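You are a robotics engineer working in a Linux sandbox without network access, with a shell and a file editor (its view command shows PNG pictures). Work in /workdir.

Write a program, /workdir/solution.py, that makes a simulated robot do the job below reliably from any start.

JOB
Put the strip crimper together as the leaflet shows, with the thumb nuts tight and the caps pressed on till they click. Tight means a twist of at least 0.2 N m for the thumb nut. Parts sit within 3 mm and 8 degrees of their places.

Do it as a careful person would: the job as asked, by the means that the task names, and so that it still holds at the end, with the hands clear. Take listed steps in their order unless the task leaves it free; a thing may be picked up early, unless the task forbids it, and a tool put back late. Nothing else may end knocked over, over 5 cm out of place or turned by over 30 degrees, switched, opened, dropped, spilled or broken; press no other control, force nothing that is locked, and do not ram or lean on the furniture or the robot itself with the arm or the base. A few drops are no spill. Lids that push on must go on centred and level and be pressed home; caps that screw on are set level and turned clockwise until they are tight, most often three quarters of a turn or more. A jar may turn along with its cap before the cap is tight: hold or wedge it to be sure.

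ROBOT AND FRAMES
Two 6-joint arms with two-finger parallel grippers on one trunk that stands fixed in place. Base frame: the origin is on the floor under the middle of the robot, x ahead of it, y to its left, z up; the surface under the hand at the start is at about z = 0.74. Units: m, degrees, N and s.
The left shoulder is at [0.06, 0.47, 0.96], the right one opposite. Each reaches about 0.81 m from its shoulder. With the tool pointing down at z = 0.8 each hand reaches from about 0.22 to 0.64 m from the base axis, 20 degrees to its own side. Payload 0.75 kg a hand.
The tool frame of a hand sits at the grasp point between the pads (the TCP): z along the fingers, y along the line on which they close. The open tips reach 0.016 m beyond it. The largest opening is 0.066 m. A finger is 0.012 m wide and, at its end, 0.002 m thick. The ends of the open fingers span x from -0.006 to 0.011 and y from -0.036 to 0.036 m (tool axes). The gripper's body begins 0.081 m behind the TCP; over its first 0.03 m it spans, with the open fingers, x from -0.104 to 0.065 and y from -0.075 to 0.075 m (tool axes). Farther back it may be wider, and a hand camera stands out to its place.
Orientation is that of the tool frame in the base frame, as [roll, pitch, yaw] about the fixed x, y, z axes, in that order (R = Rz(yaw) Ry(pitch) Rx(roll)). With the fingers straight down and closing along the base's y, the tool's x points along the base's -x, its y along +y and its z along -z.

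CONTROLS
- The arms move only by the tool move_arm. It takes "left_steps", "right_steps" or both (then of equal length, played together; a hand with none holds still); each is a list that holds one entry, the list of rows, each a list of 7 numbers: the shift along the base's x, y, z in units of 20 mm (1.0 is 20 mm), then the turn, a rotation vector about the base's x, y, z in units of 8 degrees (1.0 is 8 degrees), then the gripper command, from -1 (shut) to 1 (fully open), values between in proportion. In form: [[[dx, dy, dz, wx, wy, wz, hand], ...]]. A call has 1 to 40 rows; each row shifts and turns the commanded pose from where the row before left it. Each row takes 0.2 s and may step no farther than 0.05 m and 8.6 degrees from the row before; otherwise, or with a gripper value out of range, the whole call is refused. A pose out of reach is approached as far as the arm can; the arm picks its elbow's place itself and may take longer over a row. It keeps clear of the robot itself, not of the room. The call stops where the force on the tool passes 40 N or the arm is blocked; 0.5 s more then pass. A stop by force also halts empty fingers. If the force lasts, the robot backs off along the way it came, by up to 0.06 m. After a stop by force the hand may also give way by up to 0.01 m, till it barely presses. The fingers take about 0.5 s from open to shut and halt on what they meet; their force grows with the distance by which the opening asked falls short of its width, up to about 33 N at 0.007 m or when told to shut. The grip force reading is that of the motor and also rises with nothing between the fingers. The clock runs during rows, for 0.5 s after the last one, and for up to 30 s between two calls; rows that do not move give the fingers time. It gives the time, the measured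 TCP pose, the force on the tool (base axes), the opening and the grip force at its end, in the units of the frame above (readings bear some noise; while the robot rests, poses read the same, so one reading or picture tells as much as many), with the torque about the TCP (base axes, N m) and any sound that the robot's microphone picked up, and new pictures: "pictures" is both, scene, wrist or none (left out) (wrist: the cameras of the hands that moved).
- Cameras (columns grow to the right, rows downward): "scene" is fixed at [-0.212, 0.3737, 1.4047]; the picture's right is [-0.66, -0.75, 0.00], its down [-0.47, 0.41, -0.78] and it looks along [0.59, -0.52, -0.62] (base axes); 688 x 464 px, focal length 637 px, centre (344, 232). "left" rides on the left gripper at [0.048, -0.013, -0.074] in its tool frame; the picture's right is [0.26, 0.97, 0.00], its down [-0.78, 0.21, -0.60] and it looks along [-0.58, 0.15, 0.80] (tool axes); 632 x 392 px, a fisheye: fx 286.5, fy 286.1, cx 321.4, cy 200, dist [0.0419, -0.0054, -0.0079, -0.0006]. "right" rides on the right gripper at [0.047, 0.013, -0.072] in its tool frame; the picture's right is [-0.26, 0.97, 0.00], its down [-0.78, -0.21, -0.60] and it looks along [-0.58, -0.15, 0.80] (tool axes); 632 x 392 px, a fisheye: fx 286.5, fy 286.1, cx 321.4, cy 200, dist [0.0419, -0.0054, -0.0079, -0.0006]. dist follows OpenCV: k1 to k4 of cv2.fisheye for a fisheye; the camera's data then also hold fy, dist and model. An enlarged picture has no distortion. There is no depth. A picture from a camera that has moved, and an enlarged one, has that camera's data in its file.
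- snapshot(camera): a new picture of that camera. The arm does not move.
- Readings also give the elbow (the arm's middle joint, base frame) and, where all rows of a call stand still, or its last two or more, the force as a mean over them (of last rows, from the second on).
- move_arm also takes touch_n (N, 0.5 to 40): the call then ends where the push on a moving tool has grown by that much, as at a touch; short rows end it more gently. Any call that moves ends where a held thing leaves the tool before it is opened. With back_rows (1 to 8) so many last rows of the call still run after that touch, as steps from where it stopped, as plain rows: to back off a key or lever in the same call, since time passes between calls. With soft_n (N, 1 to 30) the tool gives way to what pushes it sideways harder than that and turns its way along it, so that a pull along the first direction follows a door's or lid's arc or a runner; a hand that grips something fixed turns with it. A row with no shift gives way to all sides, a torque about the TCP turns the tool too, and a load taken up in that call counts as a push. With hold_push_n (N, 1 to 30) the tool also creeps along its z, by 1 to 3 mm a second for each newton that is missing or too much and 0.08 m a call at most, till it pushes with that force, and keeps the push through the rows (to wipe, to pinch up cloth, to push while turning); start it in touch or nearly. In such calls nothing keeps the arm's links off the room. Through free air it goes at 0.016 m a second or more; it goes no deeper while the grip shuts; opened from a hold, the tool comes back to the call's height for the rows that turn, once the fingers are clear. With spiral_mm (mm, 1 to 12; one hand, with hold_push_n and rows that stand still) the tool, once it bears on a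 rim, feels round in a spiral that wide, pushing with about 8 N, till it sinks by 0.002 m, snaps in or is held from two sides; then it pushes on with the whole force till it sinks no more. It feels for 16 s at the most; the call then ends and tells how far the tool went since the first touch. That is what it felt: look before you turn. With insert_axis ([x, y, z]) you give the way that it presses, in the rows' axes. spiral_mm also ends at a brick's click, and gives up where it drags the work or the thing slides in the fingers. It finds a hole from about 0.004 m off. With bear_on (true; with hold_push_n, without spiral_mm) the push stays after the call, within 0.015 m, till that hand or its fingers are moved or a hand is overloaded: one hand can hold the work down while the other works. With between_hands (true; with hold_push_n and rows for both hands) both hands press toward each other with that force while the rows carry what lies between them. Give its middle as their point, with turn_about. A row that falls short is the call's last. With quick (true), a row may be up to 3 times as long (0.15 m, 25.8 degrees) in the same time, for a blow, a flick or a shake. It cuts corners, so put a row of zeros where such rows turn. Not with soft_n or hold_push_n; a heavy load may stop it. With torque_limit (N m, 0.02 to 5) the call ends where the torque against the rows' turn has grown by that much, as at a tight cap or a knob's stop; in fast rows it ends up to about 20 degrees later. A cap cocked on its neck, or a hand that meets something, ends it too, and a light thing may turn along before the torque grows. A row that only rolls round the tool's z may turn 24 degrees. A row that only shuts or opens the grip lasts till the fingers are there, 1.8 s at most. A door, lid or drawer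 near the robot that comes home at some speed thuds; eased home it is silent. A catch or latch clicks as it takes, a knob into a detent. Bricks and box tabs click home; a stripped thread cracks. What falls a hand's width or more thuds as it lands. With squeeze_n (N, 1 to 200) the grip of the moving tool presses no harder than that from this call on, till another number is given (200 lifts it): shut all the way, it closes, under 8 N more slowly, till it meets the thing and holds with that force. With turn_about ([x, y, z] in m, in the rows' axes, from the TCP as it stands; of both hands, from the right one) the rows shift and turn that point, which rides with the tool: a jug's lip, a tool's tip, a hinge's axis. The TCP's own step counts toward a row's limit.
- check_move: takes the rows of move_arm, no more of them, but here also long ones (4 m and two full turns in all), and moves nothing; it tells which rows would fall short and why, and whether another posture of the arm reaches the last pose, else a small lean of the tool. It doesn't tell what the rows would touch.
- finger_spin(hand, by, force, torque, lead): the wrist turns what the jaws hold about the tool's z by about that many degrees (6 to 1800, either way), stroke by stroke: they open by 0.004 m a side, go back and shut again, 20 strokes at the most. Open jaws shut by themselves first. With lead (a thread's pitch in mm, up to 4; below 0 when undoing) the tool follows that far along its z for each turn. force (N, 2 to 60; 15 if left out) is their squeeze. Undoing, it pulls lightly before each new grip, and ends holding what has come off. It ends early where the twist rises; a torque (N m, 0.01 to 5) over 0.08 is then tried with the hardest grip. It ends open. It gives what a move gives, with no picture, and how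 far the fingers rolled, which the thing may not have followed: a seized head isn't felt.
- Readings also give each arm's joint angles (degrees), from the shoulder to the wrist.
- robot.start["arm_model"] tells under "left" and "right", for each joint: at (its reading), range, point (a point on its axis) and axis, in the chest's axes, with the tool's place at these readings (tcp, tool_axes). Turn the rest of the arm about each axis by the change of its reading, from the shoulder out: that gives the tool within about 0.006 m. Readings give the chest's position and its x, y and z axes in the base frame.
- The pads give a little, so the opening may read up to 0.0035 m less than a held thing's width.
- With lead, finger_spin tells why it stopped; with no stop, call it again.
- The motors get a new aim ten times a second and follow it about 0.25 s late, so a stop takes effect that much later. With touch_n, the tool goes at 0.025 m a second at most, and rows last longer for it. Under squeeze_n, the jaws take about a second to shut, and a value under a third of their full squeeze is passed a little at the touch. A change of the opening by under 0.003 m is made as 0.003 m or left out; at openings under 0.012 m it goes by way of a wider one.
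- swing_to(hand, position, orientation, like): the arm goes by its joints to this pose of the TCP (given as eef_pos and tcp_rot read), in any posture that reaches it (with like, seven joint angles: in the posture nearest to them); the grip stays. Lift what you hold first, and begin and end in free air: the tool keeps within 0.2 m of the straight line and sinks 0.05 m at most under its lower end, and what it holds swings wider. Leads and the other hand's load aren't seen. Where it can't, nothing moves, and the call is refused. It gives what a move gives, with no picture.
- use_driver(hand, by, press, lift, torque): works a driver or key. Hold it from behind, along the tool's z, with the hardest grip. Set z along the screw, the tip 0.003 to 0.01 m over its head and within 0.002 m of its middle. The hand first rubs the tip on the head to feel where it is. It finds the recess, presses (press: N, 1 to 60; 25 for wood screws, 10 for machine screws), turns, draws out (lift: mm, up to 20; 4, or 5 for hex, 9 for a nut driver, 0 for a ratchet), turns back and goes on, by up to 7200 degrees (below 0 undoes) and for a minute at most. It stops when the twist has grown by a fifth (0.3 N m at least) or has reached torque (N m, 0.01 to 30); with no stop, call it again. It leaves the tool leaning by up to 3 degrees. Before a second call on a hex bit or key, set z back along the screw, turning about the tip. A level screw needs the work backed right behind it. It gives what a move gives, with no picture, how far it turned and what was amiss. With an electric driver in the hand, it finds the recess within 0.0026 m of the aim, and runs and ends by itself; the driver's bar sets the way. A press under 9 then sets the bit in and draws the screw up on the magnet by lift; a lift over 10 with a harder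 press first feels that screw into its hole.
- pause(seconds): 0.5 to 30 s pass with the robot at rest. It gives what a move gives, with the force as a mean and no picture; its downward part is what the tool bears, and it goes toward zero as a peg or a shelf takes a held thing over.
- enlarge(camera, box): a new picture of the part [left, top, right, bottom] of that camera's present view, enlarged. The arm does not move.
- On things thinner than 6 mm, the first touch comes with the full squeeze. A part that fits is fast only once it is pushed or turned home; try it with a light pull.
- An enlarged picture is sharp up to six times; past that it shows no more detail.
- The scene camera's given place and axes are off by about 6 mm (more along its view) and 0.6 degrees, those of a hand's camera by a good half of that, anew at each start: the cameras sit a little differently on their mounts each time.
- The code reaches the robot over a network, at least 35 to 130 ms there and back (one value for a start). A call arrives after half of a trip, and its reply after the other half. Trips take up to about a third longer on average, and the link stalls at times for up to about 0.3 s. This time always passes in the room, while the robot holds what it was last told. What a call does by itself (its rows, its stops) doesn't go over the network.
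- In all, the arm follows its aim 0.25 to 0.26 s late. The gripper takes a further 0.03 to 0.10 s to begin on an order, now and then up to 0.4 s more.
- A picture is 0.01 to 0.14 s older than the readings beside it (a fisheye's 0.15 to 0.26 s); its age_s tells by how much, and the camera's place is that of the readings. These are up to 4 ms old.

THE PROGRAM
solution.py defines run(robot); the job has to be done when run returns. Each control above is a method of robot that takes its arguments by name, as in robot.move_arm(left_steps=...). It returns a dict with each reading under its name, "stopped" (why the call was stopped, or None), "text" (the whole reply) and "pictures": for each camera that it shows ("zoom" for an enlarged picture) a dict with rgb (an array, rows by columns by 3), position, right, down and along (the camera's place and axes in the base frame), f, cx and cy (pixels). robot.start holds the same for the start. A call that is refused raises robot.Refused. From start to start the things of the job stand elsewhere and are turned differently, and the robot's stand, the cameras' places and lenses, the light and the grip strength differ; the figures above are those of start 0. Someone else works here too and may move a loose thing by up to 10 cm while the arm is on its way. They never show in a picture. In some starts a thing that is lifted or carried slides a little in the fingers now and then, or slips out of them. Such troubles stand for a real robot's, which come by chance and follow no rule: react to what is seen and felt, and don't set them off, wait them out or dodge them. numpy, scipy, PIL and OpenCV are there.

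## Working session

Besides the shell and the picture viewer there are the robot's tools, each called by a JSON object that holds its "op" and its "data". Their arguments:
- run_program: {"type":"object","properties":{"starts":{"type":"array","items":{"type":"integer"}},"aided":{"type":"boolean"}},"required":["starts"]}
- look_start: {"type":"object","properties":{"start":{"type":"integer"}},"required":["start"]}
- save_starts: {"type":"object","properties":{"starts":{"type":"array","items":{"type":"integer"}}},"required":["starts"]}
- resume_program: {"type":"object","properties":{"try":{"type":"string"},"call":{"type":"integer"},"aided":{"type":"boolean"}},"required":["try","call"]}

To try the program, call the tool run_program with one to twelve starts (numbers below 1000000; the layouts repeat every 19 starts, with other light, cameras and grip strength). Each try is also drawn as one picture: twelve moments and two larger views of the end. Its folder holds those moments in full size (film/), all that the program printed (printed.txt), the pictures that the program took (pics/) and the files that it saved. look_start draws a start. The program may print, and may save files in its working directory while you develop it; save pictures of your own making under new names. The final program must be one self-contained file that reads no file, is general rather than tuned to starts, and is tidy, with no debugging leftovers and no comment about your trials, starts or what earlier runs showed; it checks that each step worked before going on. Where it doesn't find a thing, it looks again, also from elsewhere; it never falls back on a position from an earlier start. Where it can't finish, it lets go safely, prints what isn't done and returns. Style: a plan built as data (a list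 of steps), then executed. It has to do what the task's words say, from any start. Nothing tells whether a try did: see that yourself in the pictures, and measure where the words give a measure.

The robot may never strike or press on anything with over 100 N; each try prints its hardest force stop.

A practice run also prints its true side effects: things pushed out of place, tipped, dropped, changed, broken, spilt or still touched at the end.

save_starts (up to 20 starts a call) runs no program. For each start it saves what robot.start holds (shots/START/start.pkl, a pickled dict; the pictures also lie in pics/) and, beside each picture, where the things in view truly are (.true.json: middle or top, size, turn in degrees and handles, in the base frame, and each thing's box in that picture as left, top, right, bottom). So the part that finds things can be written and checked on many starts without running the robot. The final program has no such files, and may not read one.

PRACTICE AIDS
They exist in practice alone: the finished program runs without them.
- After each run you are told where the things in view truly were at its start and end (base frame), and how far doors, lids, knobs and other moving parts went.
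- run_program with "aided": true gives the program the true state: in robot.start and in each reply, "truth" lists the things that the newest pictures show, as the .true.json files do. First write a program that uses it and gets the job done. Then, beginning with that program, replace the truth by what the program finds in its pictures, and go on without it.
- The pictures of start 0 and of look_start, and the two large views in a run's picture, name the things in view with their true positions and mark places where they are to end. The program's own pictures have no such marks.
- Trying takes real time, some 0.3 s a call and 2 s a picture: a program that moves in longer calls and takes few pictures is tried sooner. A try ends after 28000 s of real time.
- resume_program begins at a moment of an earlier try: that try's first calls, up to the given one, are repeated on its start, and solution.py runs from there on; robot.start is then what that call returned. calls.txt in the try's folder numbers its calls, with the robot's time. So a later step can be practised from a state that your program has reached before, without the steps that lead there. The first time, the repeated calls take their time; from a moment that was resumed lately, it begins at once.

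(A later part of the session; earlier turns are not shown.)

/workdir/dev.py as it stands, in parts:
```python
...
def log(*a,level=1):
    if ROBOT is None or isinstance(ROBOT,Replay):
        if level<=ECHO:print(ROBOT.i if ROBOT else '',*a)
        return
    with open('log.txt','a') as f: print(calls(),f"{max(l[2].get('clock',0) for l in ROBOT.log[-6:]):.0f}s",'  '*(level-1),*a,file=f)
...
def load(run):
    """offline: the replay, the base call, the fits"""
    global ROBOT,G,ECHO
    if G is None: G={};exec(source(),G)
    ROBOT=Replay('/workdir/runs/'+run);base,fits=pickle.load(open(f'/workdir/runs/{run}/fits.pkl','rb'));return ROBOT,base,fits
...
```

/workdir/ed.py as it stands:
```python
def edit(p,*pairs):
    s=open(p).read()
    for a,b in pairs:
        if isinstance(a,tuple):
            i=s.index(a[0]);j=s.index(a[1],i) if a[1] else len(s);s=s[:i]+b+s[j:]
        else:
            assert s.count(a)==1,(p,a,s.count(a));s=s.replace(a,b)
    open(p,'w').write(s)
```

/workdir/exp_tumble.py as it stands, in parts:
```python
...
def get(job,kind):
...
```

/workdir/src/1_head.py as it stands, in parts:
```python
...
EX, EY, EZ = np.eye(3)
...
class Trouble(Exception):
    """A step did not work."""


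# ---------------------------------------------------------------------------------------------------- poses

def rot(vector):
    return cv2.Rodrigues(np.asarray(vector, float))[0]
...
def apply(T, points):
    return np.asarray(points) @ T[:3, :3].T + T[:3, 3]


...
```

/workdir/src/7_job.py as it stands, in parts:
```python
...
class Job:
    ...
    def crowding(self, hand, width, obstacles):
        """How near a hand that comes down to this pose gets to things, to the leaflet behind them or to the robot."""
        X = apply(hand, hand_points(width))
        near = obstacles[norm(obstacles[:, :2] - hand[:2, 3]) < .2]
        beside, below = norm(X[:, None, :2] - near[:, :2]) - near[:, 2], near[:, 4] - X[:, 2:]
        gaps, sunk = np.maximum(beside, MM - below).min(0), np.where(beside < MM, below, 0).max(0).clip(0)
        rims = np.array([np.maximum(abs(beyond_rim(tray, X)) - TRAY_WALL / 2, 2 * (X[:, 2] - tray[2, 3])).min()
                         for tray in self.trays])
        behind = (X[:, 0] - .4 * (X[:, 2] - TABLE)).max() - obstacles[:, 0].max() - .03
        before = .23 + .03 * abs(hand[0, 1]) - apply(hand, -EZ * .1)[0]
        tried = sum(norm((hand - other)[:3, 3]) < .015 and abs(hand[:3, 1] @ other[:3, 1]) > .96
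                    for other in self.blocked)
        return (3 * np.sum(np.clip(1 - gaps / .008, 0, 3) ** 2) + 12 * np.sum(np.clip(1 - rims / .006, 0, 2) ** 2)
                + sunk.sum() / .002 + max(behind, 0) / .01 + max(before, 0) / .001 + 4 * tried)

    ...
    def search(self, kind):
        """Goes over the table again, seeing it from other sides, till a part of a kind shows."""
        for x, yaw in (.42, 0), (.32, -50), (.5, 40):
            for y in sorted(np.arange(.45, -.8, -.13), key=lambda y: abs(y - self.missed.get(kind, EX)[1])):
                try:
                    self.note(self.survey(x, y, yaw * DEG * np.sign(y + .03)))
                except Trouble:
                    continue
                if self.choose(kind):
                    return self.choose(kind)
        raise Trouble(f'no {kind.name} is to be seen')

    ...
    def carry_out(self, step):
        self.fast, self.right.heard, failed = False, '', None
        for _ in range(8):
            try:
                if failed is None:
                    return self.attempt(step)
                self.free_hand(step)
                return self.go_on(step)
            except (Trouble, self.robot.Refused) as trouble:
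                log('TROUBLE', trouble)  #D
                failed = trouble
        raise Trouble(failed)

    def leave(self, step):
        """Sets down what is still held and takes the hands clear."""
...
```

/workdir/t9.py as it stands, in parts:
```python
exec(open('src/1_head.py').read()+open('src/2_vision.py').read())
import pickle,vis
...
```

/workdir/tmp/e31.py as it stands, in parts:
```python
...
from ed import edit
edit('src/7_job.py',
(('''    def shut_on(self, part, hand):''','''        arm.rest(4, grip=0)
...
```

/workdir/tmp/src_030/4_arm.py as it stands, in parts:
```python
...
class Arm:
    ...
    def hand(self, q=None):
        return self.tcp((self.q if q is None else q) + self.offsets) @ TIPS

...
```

```bash
cd /workdir && cat src/3_shapes.py src/5_calib.py
```

```text
# ------------------------------------------------------------------------------------------ the things

@dataclass(eq=False)
class Kind:
    """A kind of part.  Its frame lies under its middle, with z up its axis."""
    name: str
    radius: float
    height: float
    bore: float             # radius of the hole in its top
    fixed: np.ndarray       # edges that do not depend on the view
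    solids: list            # (radius or outline, bottom, top) of what hides its edges
    period: float = 0.      # the turn after which it looks the same; 0 if it is round
    dome: float = 0.        # the height of its rounded top
    clarity: float = 1.     # the share of its edges that stand out; glossy sides mirror what is round them

    def __post_init__(self):
        def radii(outline):
            rim = polygon(outline, 0, 40)[:, 0]
            return np.interp(np.arange(720) * DEG / 2, np.arctan2(rim[:, 1], rim[:, 0]), norm(rim), period=2 * np.pi)
        self.solids = [(r if np.isscalar(r) else radii(r), z0, z1) for r, z0, z1 in self.solids]

    def model(self, eye):
        knurl = MM if abs(eye[2]) < norm(eye[:2]) else 0    # from the side, what is finely knurled shows flanks too
        e = [self.fixed] + [flanks(np.max(r), z0, z1, eye) for r, z0, z1 in self.solids if np.ptp(r) <= knurl]
        if self.dome:
            centre, size = EZ * (self.height - self.dome), np.array([self.radius, self.radius, self.dome])
            view = (eye - centre) / size
            side = unit(np.cross(view, EZ))
            axes = np.array([side, np.cross(side, unit(view)), unit(view)])
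            rim = (radial(np.linspace(.1, np.pi - .1, 30)) * np.sqrt(1 - norm(view) ** -2) + EZ / norm(view)) @ axes
            e.append(edges(centre + rim * size, np.cross(rim, view) * size, rim * size))
        e = np.concatenate(e)
        return e[~self.hides(e[:, 0], eye)]

    def span(self, T):
        """The heights of its lowest and of its highest point at a pose."""
        heights = [T[2, 3] + z * T[2, 2] + side * np.max(r) * norm(T[:2, 2])
                   for r, *ends in self.solids for z in ends for side in (-1, 1)]
        return min(heights), max(heights)

    def laid_at(self, T, point):
        """The shift that takes it from a pose to where it rests on a point."""
        return shift(point - [*apply(T, EZ * self.height / 2)[:2], self.span(T)[0]])

    def hides(self, X, eye):
        ray = X[:, None] + unit(eye - X)[:, None] * np.geomspace(.4 * MM, .07, 40)[:, None]
        r, angle, z = norm(ray[..., :2]), np.arctan2(ray[..., 1], ray[..., 0]), ray[..., 2]
        hidden = np.zeros(len(X), bool)
        for outline, z0, z1 in self.solids:
            if not np.isscalar(outline):
                outline = outline[np.round(angle / DEG * 2).astype(int)]
            hidden |= ((r < outline - 5e-5) & (r > self.bore + 5e-5) & (z > z0) & (z < z1 - 5e-5)).any(1)
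        return hidden


CHAMFER = .6 * MM


def tube(name, r, h, bore, chamfers_show=True, clarity=1.):
    c = CHAMFER
    fixed = [circle(r - c, h), circle(r, c / 3), circle(bore + c, h, 24)]
    fixed += [circle(r, h - c), circle(bore, h - c, 24)] * chamfers_show
    return Kind(name, r, h, bore + c, np.concatenate(fixed), [(r, c / 3, h - c)], clarity=clarity)


def cap(name, r, h, dome):
    return Kind(name, r, h, 0, circle(r, 0, 60), [(r, 0, h - dome)], dome=dome, clarity=.85)


def rollers():
    tooth = np.array([[18.53, -1.85, 0], [21, -1.46, 0], [23.15, -.61, 0]]) * MM
    tooth = np.r_[tooth, tooth[::-1] * [1, -1, 1]]
    flutes = np.concatenate([tooth @ rot(EZ * k * 20 * DEG).T for k in range(18)])
    hexagon = .0112 * radial(np.arange(6) * 60 * DEG)
    body = [polygon(flutes, .024), polygon(flutes, 0)]
    hub = [circle(.00633, .047), polygon(hexagon, .047, 6), circle(.0117, .024), circle(.0117, .0344)]
    return (Kind('plain roller', .023, .024, .00633, np.concatenate(body + [circle(.00633, .024)]),
                 [(flutes, 0, .024)], 20 * DEG),
            Kind('driving roller', .023, .047, .00633, np.concatenate(body + hub),
                 [(flutes, 0, .024), (.0117, .024, .0344), (hexagon, .035, .047)], 60 * DEG))


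def knob():
    angle = np.arange(48) * 7.5 * DEG
    lobes = radial(angle) * (.0227 + .00227 * np.cos(6 * angle))[:, None]
    fixed = [polygon(lobes, .02, 2), polygon(lobes, 0, 2), circle(.0063, .02)]
    return Kind('knob', .025, .02, .0063, np.concatenate(fixed), [(lobes, 0, .02)], 60 * DEG)


def thumb_nut():
    knurl = radial(np.arange(72) * 5 * DEG) * np.resize([1, .97], 72)[:, None]
    head = [polygon(r * knurl, z) for r, z in ((.0124, .014), (.013, .0134), (.013, .0045))]
    hub = [circle(.007, .004), circle(.007, CHAMFER), circle(.0064, 0), circle(.00385, 0, 24)]
    return Kind('thumb nut', .013, .014, .0039, np.concatenate(head + hub + [circle(.00385, .014, 24)]),
                [(.013 * knurl, .0045, .0134), (.007, CHAMFER, .0045)], 10 * DEG, clarity=.8)


def bridge_plate():
    corners = [radial((np.linspace(0, 90, 5) + 90 * k) * DEG) * .012 + [x * .083, y * .008, 0]
               for k, (x, y) in enumerate([(1, 1), (-1, 1), (-1, -1), (1, -1)])]
    outline = np.concatenate(corners)
    fixed = [polygon(outline, z) for z in (0, .007)]
    fixed += [line([-.08, y, z], [.08, y, z], 30, EY * y) for y in (-.02, .02) for z in (0, .007)]
    fixed += [circle(.0124, .007, 30, (.0218, 0))] + [circle(.0034, .007, 16, (x, 0)) for x in (-.078, -.0218, .078)]
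    return Kind('bridge plate', .02, .007, 0, np.concatenate(fixed), [(outline, 0, .007)], 360 * DEG)


SLEEVE = tube('spacer sleeve', .008, .034, .00335)
BUSH = tube('steel bush', .006, .034, .00335, clarity=.8)
COLLAR = tube('bronze collar', .013, .009, .00635, chamfers_show=False)
GUIDE = tube('guide roller', .011, .030, .00335)
GREEN_CAP = cap('green cap', .008, .013, .004)
RED_CAP = cap('red cap', .011, .0145, .0055)
PLAIN, DRIVING = rollers()
KNOB, NUT, BRIDGE = knob(), thumb_nut(), bridge_plate()

# The base's frame lies in the middle of its top.  Its posts: place, radius, height and chamfer.
Post = namedtuple('Post', 'name x y radius height chamfer')
STUD_A = Post('outer stud', -.078, .022, .00296, .053, .0011)
STUD_B = Post('middle stud', -.0218, .022, .00296, .053, .0011)
STUD_C = Post('other outer stud', .078, .022, .00296, .053, .0011)
SHAFT = Post('shaft', .0218, .022, .00594, .073, .0015)
PIN_A = Post('pin', -.0235, -.038, .00296, .039, .0011)
PIN_B = Post('other pin', .0235, -.038, .00296, .039, .0011)
POSTS = STUD_A, STUD_B, STUD_C, SHAFT, PIN_A, PIN_B
BASE_HALF, BASE_SIDE, BASE_FILLET = np.array([.1, .06]), .0144, .00293
BASE_TOP = .016     # above the table


def base_outline(eye):
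    """The outline of the base's slab, whose edges are rounded."""
    e = []
    for axis, sign in (0, 1), (0, -1), (1, 1), (1, -1):
        out, along = np.eye(3)[axis] * sign, np.eye(3)[1 - axis]
        depth = BASE_SIDE - BASE_FILLET if eye @ out > BASE_HALF[axis] else BASE_FILLET
        core = out * (BASE_HALF[axis] - BASE_FILLET) - EZ * depth
        n = unit(np.cross(along, eye - core))
        n *= np.sign(n @ out)
        half = along * (BASE_HALF[1 - axis] - .006)
        e.append(line(core + BASE_FILLET * n - half, core + BASE_FILLET * n + half, 50 if axis else 30, n, BLUER))
    return np.concatenate(e)


def base_model(eye):
    e = [base_outline(eye)]
    for _, x, y, r, h, c in POSTS:
        e += [circle(r - .9 * c, h, 16, (x, y)), circle(r, h - 1.1 * c, 20, (x, y)), circle(r, 0, 12, (x, y)),
              flanks(r, .003, h - c, eye, 8, (x, y))]
    e = np.concatenate(e)
    return e[~behind_cylinders(e[:, 0], eye, [(x, y, r - 2e-4, 0, h - 1.3 * c) for _, x, y, r, h, c in POSTS])]


# A tray is a square with rounded corners.  Its frame lies in its middle, level with the top of its rim.
TRAY_HALF, TRAY_CORNER, TRAY_WALL = .13, .012, .005
TRAY_RIM, TRAY_FLOOR = .012, .004   # above the table
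TRAY_EDGES = polygon(TRAY_HALF * np.array([[1, 1], [-1, 1], [-1, -1], [1, -1]]), 0, 80)


def beyond_rim(tray, X):
    """How far points lie outside the middle of a tray's rim, seen from above; negative in the tray."""
    d = abs(apply(inv(tray), X)[..., :2]) - TRAY_HALF + TRAY_CORNER
    return norm(d.clip(0)) + d.max(-1).clip(None, 0) - TRAY_CORNER + TRAY_WALL / 2


# A hand's frame lies between the ends of its fingers.  Each finger is a pyramid; its faces lie, at a height d above
# its end, at a + b d from the middle (half width) or from the opening's side (inner and outer face).
HALF_WIDTH, OUTER_HALF_WIDTH, INNER_FACE, OUTER_FACE = (.0051, .345), (.0048, .205), (0, .097), (.0019, .44)
TIPS = shift([.0034, 0, .016])     # the hand in the axes of the TCP
WIDEST = .066


def finger_edges(opening):
    def corner(width, face, x, y, d):
        return np.array([x * (width[0] + width[1] * d), y * (opening / 2 + face[0] + face[1] * d), -d])
    e = []
    for y in -1, 1:
        far, near, outer = (HALF_WIDTH, INNER_FACE, -1, y), (HALF_WIDTH, INNER_FACE, 1, y), \
            (OUTER_HALF_WIDTH, OUTER_FACE, 1, y)
        e += [line(corner(*far, 0), corner(*far, .03), 20, (-1, -y, 0), DARKER),
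              line(corner(*near, 0), corner(*far, 0), 10, (0, -y, 1), DARKER),
              line(corner(*outer, 0), corner(*outer, .03), 20, (1, y, 1), DARKER)]
    return np.concatenate(e)


def behind_fingers(X, eye, opening, margin=.7 * MM):
    hidden = np.zeros(len(X), bool)
    half = opening / 2
    for y in -1, 1:
        blade = [(0, 0, 1, margin), (0, -y, -INNER_FACE[1], margin - half),
                 (0, y, OUTER_FACE[1], half + OUTER_FACE[0] + margin)]
        blade += [(x, 0, HALF_WIDTH[1], HALF_WIDTH[0] + margin) for x in (-1, 1)]
        root = [(0, 0, 1, -.047), (0, -y, 0, -half - .007), (0, y, 0, half + .05), (1, 0, 0, .023), (-1, 0, 0, .023)]
        hidden |= behind_planes(X, eye, blade) | behind_planes(X, eye, root)
    return hidden


# ------------------------------------------------------------------------------------------- calibration

def nothing(X):
    return np.zeros(len(X), bool)


def adjoint(T):
    R = T[:3, :3]
    return np.block([[R, np.zeros((3, 3))], [np.cross(T[:3, 3], R.T).T, R]])


def plane(xs, ys, height):
    return np.stack(np.broadcast_arrays(xs[:, None], ys[None], height), -1)


def flattened(look, height, xs, ys):
    """A picture as laid onto a level plane, indexed [x, y], and where that is seen."""
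    X = apply(inv(look.arm.camera(look.q)), plane(xs, ys, height))
    u = look.picture.pixel(X)
    fingers = look.arm.covers(look.opening)(X[::3, ::3].reshape(-1, 3)).reshape(X[::3, ::3].shape[:2])
    fingers = cv2.resize(cv2.dilate(np.uint8(fingers), np.ones((3, 3))), (len(ys), len(xs)))
    return look.picture.sample(u), look.picture.shows(u) & (X[..., 2] > .02) & (fingers == 0)


def fit_mount(look):
    """Finds how the camera sits on the hand from how it sees the fingers."""
    arm = look.arm
    fingers, nominal = finger_edges(look.opening), inv(arm.mount)
    ray = unit(arm.mount[:3, 3])
    fits = []
    for depth in -.008, 0, .008:
        starts = [nominal @ shift(ray * depth + [x * MM, y * MM, 0]) for x, y in product(range(-6, 7, 3), repeat=2)]
        start = best_pose(look.picture, starts, lambda eye: fingers, nothing, 16)
        fits.append(fit_edges(look.picture, start, lambda eye: fingers, nothing, [.3 * DEG] * 3 + [.01] * 3, .003,
                              nominal))
    return max(fits, key=lambda fit: fit.match)


def white_balance(look):
    """The gains of red, green and blue that bring the fingers' inner faces near to their usual dark grey."""
    faces = [(x, y * (look.opening / 2 + INNER_FACE[1] * d), -d)
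             for d in np.linspace(.004, .025, 10) for x in np.linspace(-.004, .004, 5) for y in (-1, 1)]
    colours = look.picture.sample(look.picture.pixel(apply(inv(look.arm.mount), faces)))
    return (np.array([40, 39, 35.5]) / np.median(colours, 0)) ** .8


def blue_slab(look, table):
    """Where, but for half a turn, the base would cover the most blue in a picture: the share of blue and the pose."""
    cell, top = 3 * MM, table + BASE_TOP
    xs, ys = np.arange(.1, .75, cell), np.arange(-.75, .4, cell)
    rgb, seen = flattened(look, top, xs, ys)
    r, g, b = np.log(rgb + 5).transpose(2, 0, 1)
    blue = np.clip((b - g - .12) / .08, 0, 1) * (seen & (b - r > .15) & (b - r < .75))
    round_about, found = plane(*[np.arange(-40, 41) * cell] * 2, 0), []
    for yaw in np.arange(0, 180, 4) * DEG:
        slab = (abs(round_about @ rot(EZ * yaw))[..., :2] < BASE_HALF).all(-1)
        share = cv2.filter2D(blue, -1, slab / slab.sum(), borderType=cv2.BORDER_CONSTANT)
        i, j = np.unravel_index(share.argmax(), share.shape)
        found.append((share[i, j], upright([xs[i], ys[j], top], yaw)))
    return max(found, key=lambda slab: slab[0])


def fit_base_afresh(look, table):
    """The pose of the bare base in the camera's axes, from a picture that shows most of it."""
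    slab, covered, fits = blue_slab(look, table)[1], look.arm.covers(look.opening), []
    for flip in 0, np.pi:
        T = rough = inv(look.arm.camera(look.q)) @ slab @ turn(EZ * flip)
        spread = [4 * DEG, 4 * DEG, 10 * DEG, .03, .03, .02]
        T = fit_edges(look.picture, T, base_outline, covered, spread, .025).T
        fits.append(fit_edges(look.picture, T, base_model, covered, spread, .004, rough))
    return max(fits, key=lambda fit: fit.match)


def calibrate(arms, mounts, sightings, table):
    """Finds the joints' offsets, the cameras' mounts and the base's pose from sightings (look, fit) of the base."""
    def whiten(covariance):
        return np.linalg.cholesky(np.linalg.inv(covariance)).T

    wobble = np.diag([.08 * DEG] * 3 + [.4 * MM] * 3) ** 2
    weights = [whiten(np.linalg.inv(fit.info) + adjoint(inv(fit.T)) @ wobble @ adjoint(inv(fit.T)).T)
               for _, fit in sightings]
    first = sightings[0][0].arm.camera(sightings[0][0].q) @ sightings[0][1].T

    def adopt(x):
        for arm, mount, own in zip(arms, mounts, x[4:].reshape(-1, 12)):
            arm.offsets, arm.mount = own[:6], inv(mount.T @ twist(own[6:]))
        return upright([first[0, 3] + x[0], first[1, 3] + x[1], table + BASE_TOP + x[2]], heading(first) + x[3])

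    def misfit(x):
        base = adopt(x)
        terms = [W @ untwist(inv(look.arm.camera(look.q) @ fit.T) @ base) for W, (look, fit) in zip(weights, sightings)]
        for mount, own in zip(mounts, x[4:].reshape(-1, 12)):
            terms += [own[:6] / (3 * DEG), np.linalg.cholesky(mount.info).T @ own[6:]]
        return np.concatenate(terms + [x[2:3] / (3 * MM)])

    return adopt(least_squares(misfit, np.zeros(4 + 12 * len(arms)), loss='soft_l1', f_scale=2, x_scale=.01).x)
```

```bash
cd /workdir && cat src/6_detect.py; cat exp_cut.py; cat build.py
```

```text
# --------------------------------------------------------------------------------------- finding parts

# What each kind shows from above: the rings on its top, the colour of the band between two radii as ranges of
# log(red / green), log(blue / green) and log(brightness), and the share of its edges that can be told from afar.
Looks = namedtuple('Looks', 'rings band colour plain', defaults=(1.,))
BLACK, PALE = ((-.22, .22), (-.28, .22), (0, 4.75)), ((-.25, .2), (-.17, .2), (4.35, 9))
RED = (.45, 2), (-.28, .2), (0, 9)
LOOKS = {
    SLEEVE: Looks((3.6, 7.8), (4.5, 7), BLACK, .9),
    KNOB: Looks((6.3,), (8, 18), BLACK),
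    BUSH: Looks((3.7, 5.7), (4.2, 5.2), ((-.4, .25), (-.2, .2), (4.1, 9))),
    PLAIN: Looks((6.3,), (8, 17), PALE),
    BRIDGE: Looks((12.4,), (14, 18), PALE),
    COLLAR: Looks((6.7, 12.7), (8, 11.5), ((.25, .9), (-.85, -.15), (0, 9)), .85),
    GUIDE: Looks((3.6, 10.8), (5, 9.5), ((0, .4), (-1.9, -.55), (0, 9)), .8),
    NUT: Looks((3.7, 12.5), (5, 11), ((-.08, .45), (-1.4, -.15), (0, 9))),
    GREEN_CAP: Looks((7.9,), (0, 6), ((-1.5, -.3), (-1.2, -.3), (0, 9))),
    RED_CAP: Looks((10.9,), (0, 9), RED),
    DRIVING: Looks((6.3,), (7.3, 9), RED),
}
TILTS = {NUT: (0, 35, 90, 180), COLLAR: (0, 90)}    # how these may come to lie when they fall
CELL = MM
SURFACES = 2 * MM       # trays and mats lie about this much, give or take as much, above the table
RESTS = .013            # the height of the blocks that the bridge plate comes on


@dataclass(eq=False)
class Part:
    kind: Kind
    T: np.ndarray
    match: float = 1.
    tumbled: bool = False

    @property
    def middle(self):
        return apply(self.T, EZ * self.kind.height / 2)


def footprint(look, height):
    """The ranges of x and y that a picture shows on a level plane."""
    camera, picture = look.arm.camera(look.q), look.picture
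    corners = (np.array([[0, 0], [0, 1], [1, 0], [1, 1]]) * picture.size - picture.centre) / picture.focal
    rays = unit(np.c_[corners, np.ones(4)] @ camera[:3, :3].T)
    hits = camera[:2, 3] + rays[:, :2] * ((camera[2, 3] - height) / np.maximum(-rays[:, 2], .5))[:, None]
    return (np.arange(low, high, CELL) for low, high in zip(hits.min(0), hits.max(0)))


def edge_field(rgb):
    """Colour edges as complex numbers: the square of their contrast, at twice the angle of their normal."""
    logs = np.log(rgb + 20)
    return ((cv2.Sobel(logs, -1, 0, 1) + 1j * cv2.Sobel(logs, -1, 1, 0)) ** 2).mean(2) / 64


def agreement(field, kernel):
    """How well edges run as a kernel has them, at each place."""
    return sum(cv2.filter2D(np.float32(part(field)), -1, part(kernel), borderType=cv2.BORDER_CONSTANT)
               for part in (np.real, np.imag))


def ring_kernel(inner, outer):
    half = int(outer) + 2
    at = np.add.outer(np.arange(-half, half + 1), 1j * np.arange(-half, half + 1))
    weight = np.clip(abs(at) - inner + 1, 0, 1) * np.clip(outer - abs(at) + 1, 0, 1)
    return weight / weight.sum() * np.exp(2j * np.angle(at))


def scatter(T, axes, distance):
    """Poses that lie round another along two axes."""
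    return [shift((a * axes[0] + b * axes[1]) * distance) @ T for a, b in product((-1, 0, 1), repeat=2) if a or b]


def fit_part(look, kind, T, spread, reach, others=(), turned=False):
    """Fits a part near the pose `T` in the room, or near some `others`; it may be `turned` about its axis."""
    camera, covered = look.arm.camera(look.q), look.arm.covers(look.opening)
    fits = []
    for start in T, *others:
        start = inv(camera) @ start
        if turned and 0 < kind.period < np.pi:
            turns = np.arange(-kind.period / 2, kind.period / 2, min(kind.period / 8, 3 * DEG))
            start = best_pose(look.picture, [start @ turn(EZ * angle) for angle in turns], kind.model, covered, 4)
        fits.append(fit_edges(look.picture, start, kind.model, covered, spread, reach, pivot=EZ * kind.height / 2))
    fit = max(fits, key=lambda fit: fit.match * fit.count)
    return fit._replace(T=camera @ fit.T, match=min(fit.match / kind.clarity, 1))


def spot(look, sought, expected=()):
    """The parts that stand upright in a picture, of some kinds and with their feet at some heights: (kind, foot).

    Those that are `expected` are also found if glare washes their colour out.
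    """
    eye, level = look.arm.camera(look.q)[:3, 3], min(foot for _, foot in sought) + .018
    xs, ys = footprint(look, level)
    rgb, seen = flattened(look, level, xs, ys)
    field = edge_field(rgb)
    field = field / (abs(field) + .02 ** 2) * seen
    logs = np.log(rgb + 10)
    shades = logs[..., 0] - logs[..., 1], logs[..., 2] - logs[..., 1], logs.mean(2)
    found = []
    for kind, foot in sought:
        rings, band, colour, plain = LOOKS[kind]
        top = foot + kind.height - kind.dome
        scale = (eye[2] - level) / (eye[2] - top)
        centres = eye[:2] + (plane(xs, ys, 0)[..., :2] - eye[:2]) / scale
        right_colour = np.all([(shade > low) & (shade < high) for shade, (low, high) in zip(shades, colour)], 0)
        share = cv2.filter2D(np.float32(right_colour & seen), -1, abs(ring_kernel(*np.multiply(band, scale))))
        for part in expected:
            if part.kind is kind:
                share = np.maximum(share, .85 * (norm(centres - part.middle[:2]) < .018))
        if share.max() < .6:
            continue
        roundness = np.min([agreement(field, ring_kernel(r * scale, r * scale)) for r in rings], 0)
        score = roundness * share * (share > .6)
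        peaks = np.argwhere((score > .42) & (score == cv2.dilate(score, np.ones((15, 15)))))
        for i, j in sorted(peaks, key=lambda peak: -score[tuple(peak)])[:5]:
            T = upright([*centres[i, j], foot])
            if kind is BRIDGE:
                turns = [T @ turn(EZ * angle) @ shift(-EX * SHAFT.x) for angle in np.arange(0, 360, 2) * DEG]
                camera = look.arm.camera(look.q)
                T = camera @ best_pose(look.picture, [inv(camera) @ T for T in turns], kind.model,
                                       look.arm.covers(look.opening), 5)
            fit = fit_part(look, kind, T, [.4 * DEG, .4 * DEG, 5 * DEG, .004, .004, .003], .003, turned=True)
            match = min(fit.match / plain, 1)
            if match > .6 and abs(fit.T[2, 3] - foot) < .009:
                found.append(Part(kind, fit.T, match * score[i, j] ** .5))
    return distinct(found)


def glints(look, kind, surface):
    """Places on a level surface that show a patch of a brass or bronze part's size and colour, the plainest first."""
    level = surface + .012
    xs, ys = footprint(look, level)
    rgb, seen = flattened(look, level, xs, ys)
    red, green, blue = np.log(cv2.GaussianBlur(rgb, (0, 0), 2) + 10).transpose(2, 0, 1)
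    low, high = LOOKS[kind].colour[0]
    warmth = cv2.GaussianBlur((red - blue).clip(0) * (red - green > low) * (red - green < high) * seen, (0, 0), 4)
    beside = np.pad(np.where(seen, warmth, .5), 22, constant_values=.5)
    around = [beside[i:i + len(xs), j:j + len(ys)] for i, j, _ in np.int32(22 + 22 * radial(np.arange(12) * 30 * DEG))]
    glow = warmth - np.sort(around, 0)[-2]
    peaks = np.argwhere((glow > .25) & (glow == cv2.dilate(glow, np.ones((25, 25)))))
    return [np.array([xs[i], ys[j], surface]) for i, j in sorted(peaks, key=lambda peak: -glow[tuple(peak)])]


def lie_of(look, kind, point):
    """The part that has fallen near a point of a level surface, whichever way up, from an enlarged picture."""
    picture, camera, covered = look.picture, inv(look.arm.camera(look.q)), look.arm.covers(look.opening)
    pixels = picture.focal[0] / norm(apply(camera, point))
    field = edge_field(cv2.GaussianBlur(picture.smooth, (0, 0), .25 * MM * pixels))
    field = np.pad(field / (abs(field) + (.04 / MM / pixels) ** 2), 1)
    shifts = plane(*[np.arange(-.009, .0091, .0006)] * 2, 0).reshape(-1, 3)
    moves = picture.pixel(apply(camera, point + shifts)) - picture.pixel(apply(camera, point))

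    def best_place(tilt, yaw):
        T = turn(EZ * yaw * DEG) @ turn(EY * tilt * DEG)
        T = kind.laid_at(T, point) @ T
        _, u, n = project(picture, camera @ T, in_sight(picture, camera @ T, kind.model, covered))
        at = np.int32(u + moves[:, None] + 1.5).clip(0, picture.size + 1)
        scores = (field[at[..., 1], at[..., 0]] * (n @ [1j, 1]).conj() ** 2).real.sum(1) / (len(n) + 1)
        return scores.max(), shift(shifts[scores.argmax()]) @ T

    fits, spread = [], [6 * DEG] * 3 + [.003] * 3
    for tilt in TILTS[kind]:
        for yaws in np.arange(0, 360, 6).reshape(4, -1) if tilt % 180 else [[0]]:
            T = max((best_place(tilt, yaw) for yaw in yaws), key=lambda place: place[0])[1]
            fits.append(fit_part(look, kind, T, spread, .0015, scatter(T, (EX, EY), .001), turned=True))
    log('lies', kind.name, point.round(3), *[f'{tilt_of(fit.T) / DEG:.0f}:{fit.match:.2f}' for fit in fits])  #D
    fit = max(fits, key=lambda fit: fit.match + .1 * (fit.T[2, 2] < -.9))   # a nut on its head also fits as upright
    return Part(kind, fit.T, fit.match, tilt_of(fit.T) > 12 * DEG)


def distinct(parts):
    """Of sightings that stand in each other's place, the best."""
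    kept = []
    for part in sorted(parts, key=lambda part: -part.match):
        if all(norm((part.middle - other.middle)[:2]) > .8 * (part.kind.radius + other.kind.radius) for other in kept):
            kept.append(part)
    return kept


def find_trays(looks, table):
    """The poses of the trays, from pictures that together show the table."""
    cell, top = 2 * MM, table + TRAY_RIM
    xs, ys = np.arange(.1, .75, cell), np.arange(-.8, .5, cell)
    fields, seen = zip(*((edge_field(rgb), seen) for rgb, seen in (flattened(look, top, xs, ys) for look in looks)))
    field = sum(f / (abs(f) + .03 ** 2) * s for f, s in zip(fields, seen)) / np.maximum(sum(seen), 1)
    yaws, scores, trays = np.arange(-45, 45, 1.5) * DEG, [], []
    for yaw in yaws:
        places, normals = (TRAY_EDGES[:, k] @ rot(EZ * yaw).T for k in (0, 2))
        kernel = np.zeros((191, 191), complex)
        kernel[(*(np.round(places[:, :2] / cell).astype(int) + 95).T,)] = (normals @ [1, 1j, 0]) ** 2 / len(places)
        scores.append(agreement(field, kernel))
    scores = np.array(scores)
    while scores.max() > .68:
        k, i, j = np.unravel_index(scores.argmax(), scores.shape)
        trays.append(upright([xs[i], ys[j], top], yaws[k]))
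        scores[:, (abs(xs - xs[i])[:, None] < .24) & (abs(ys - ys[j]) < .24)] = 0
    return trays


def refit_tray(look, tray):
    """The pose of a tray, put right if a picture shows enough of its rim."""
    camera = look.arm.camera(look.q)
    fit = fit_edges(look.picture, inv(camera) @ tray, lambda eye: TRAY_EDGES, look.arm.covers(look.opening),
                    [.01 * DEG, .01 * DEG, DEG, .003, .003, .0001], .006)
    return upright((camera @ fit.T)[:3, 3], heading(camera @ fit.T)) if fit.count > 25 and fit.match > .6 else tray
# dev only: ends a try that keeps searching
_search=Job.search;SEARCHES=[0]
def search(self,kind):
    if SEARCHES[0]>200: raise KeyError('lost')
    before=dev.calls()
    try: return _search(self,kind)
    finally: SEARCHES[0]+=dev.calls()-before
Job.search=search
"""python3 build.py [exp_file] -> solution.py with the recording harness; python3 build.py final -> the bare program"""
import sys,dev
s=dev.source()
if sys.argv[1:]==['final']:
    s=''.join(l for l in s.splitlines(True) if not l.rstrip().endswith('#D'))
else:
    args=sys.argv[1:]
    if args[:1]==['resume']:
        s+=f'\nRESUME={"/workdir/runs/"+args[1]+"/ck_"+args[2]+".pkl"!r};dev.BASE_CALLS={args[2]}\n'+open('exp_resume.py').read();args=args[3:]
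    for f in args: s+='\n'+(f if '=' in f else open(f).read())+'\n'
    s="import sys as _s;_s.path.insert(0,'/workdir');import dev\n"+s+'''
_run=run
def run(robot):
    robot=dev.ROBOT=dev.Rec(robot);dev.G=globals();dev.hook()
    try: _run(robot)
    except Exception as e:
        import traceback;dev.log(traceback.format_exc());print('CRASH',repr(e)[:100])
    finally: dev.save_all()
'''
open('/workdir/solution.py','w').write(s)
```

```bash
cd /workdir && python3 - <<'E'
from ed import edit
edit('src/7_job.py',
("before = .23 + .03 * abs(hand[0, 1]) - apply(hand, -EZ * .1)[0]","before = .23 + .03 * abs(hand[0, 1]) + .08 * max(hand[0, 0], 0) - apply(hand, -EZ * .1)[0]"),
("        raise Trouble(f'no {kind.name} is to be seen')","        raise Missing(f'no {kind.name} is to be seen')"),
("""                log('TROUBLE', trouble)  #D
                failed = trouble
""","""                log('TROUBLE', trouble)  #D
                if isinstance(trouble, Missing) and isinstance(failed, Missing):
                    raise
                failed = trouble
"""))
edit('src/1_head.py',
('''    """A step did not work."""
''','''    """A step did not work."""


class Missing(Trouble):
    """A part is nowhere to be seen."""
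'''))
E
cat tmp/chk18.py; python3 build.py && python3 lint.py
```

```text
"""headings chosen for picks and seats on all layouts -> pickle"""
import sys,pickle;sys.path.insert(0,'/workdir')
import dev,numpy as np,time
dev.ECHO=0;out={}
for n,run in enumerate(dev.RUNS):
    R,job,end,fits=dev.first_job(run);G=dev.G;DEG=G['DEG'];globals().update({k:G[k] for k in 'inv upright HOLDS CLEAR REACH Part Trouble heading apply norm BASE_HALF grasp'.split()})
    for a in job.arms: a.limits[0,4]=8*DEG
    looks=dev.survey_looks(R,job,end)[:12]
    job.trays=G['find_trays'](looks,G['TABLE']);job.blocked=[];job.missed={}
    for i,step in enumerate(G['PLAN']):
        part=job.choose(step.kind)
        if part is not None:
            arm=job.busy=job.arm_for(part)
            try:
                t=time.time();hand=job.choose_grasp(part,G['lean_for'](arm.reach(part.middle)));c0=job.crowding(hand,HOLDS[part.kind].width,job.obstacles(but=part))
                out[n,i,'pick',part.kind.name]=(round(heading(hand)/DEG),round(c0,1),round(time.time()-t,1))
            except Trouble: pass
            job.loose.remove(part)
        arm=job.right;ob=job.obstacles();job.held=Part(step.kind,inv(grasp(step.kind,HOLDS[step.kind].headings[0])))
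        cost=lambda hand: job.crowding(hand,HOLDS[step.kind].width,ob)+norm(apply(inv(job.base)@hand,arm.mount[:3,3])[:2]/BASE_HALF)**2
        hand=job.easiest(arm,[job.hand_at(step,step.seat,y) for y in job.turns_for(step)],cost)
        if hand is not None: out[n,i,'seat',step.kind.name]=(round(heading(inv(job.base)@hand)/DEG),round(cost(hand),1),0)
        job.held=None;job.fitted.append(Part(step.kind,upright([step.post.x,step.post.y,step.seat])))
pickle.dump(out,open(sys.argv[1],'wb'))
undefined kind in top
```

```bash
cd /workdir && ls tmp/*.pkl; time python3 tmp/chk18.py tmp/h_new.pkl && mkdir -p tmp/src_prev && cp src/*.py tmp/src_prev/ && sed -i 's/ + .08 \* max(hand\[0, 0\], 0)//' tmp/src_prev/7_job.py && SRC=/workdir/tmp/src_prev python3 tmp/chk18.py tmp/h_prev.pkl && python3 - <<'E'
import pickle
a,b=(pickle.load(open(f'/workdir/tmp/h_{n}.pkl','rb')) for n in('prev','new'))
print(len(a),len(b))
for k in a:
    if k not in b or a[k][:2]!=b[k][:2]: print(k,a[k],b.get(k))
E
```

```text
tmp/K.pkl
tmp/T1.pkl
tmp/T2.pkl
tmp/cal.pkl
tmp/closeups.pkl
tmp/col.pkl
tmp/new.pkl
tmp/old.pkl
634 634
(5, 7, 'seat', 'guide roller') (0, np.float64(0.8), 0) (-160, np.float64(1.1), 0)
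(5, 9, 'seat', 'green cap') (0, np.float64(1.4), 0) (-30, np.float64(2.2), 0)
(5, 13, 'seat', 'thumb nut') (0, np.float64(2.6), 0) (-40, np.float64(3.8), 0)
(16, 12, 'pick', 'thumb nut') (-8, np.float64(0.0), 0.2) (-3, np.float64(0.0), 0.2)
real	1m48.461s
user	1m47.883s
sys	0m0.940s
```

```bash
cd /workdir && python3 - <<'E'
from ed import edit
edit('src/7_job.py',
(" + .08 * max(hand[0, 0], 0) - apply"," + .15 * hand[::2, 0].clip(0).prod() - apply"))
E
grep -n "before = " src/7_job.py; python3 build.py && python3 lint.py; mkdir -p tmp/src_034 && cp src/*.py tmp/src_034/
```

```text
288:        before = .23 + .03 * abs(hand[0, 1]) + .15 * hand[::2, 0].clip(0).prod() - apply(hand, -EZ * .1)[0]
688:            before = self.foot(step)  #D
756:            before = arm.hand()[:2, 3]
undefined kind in top
```

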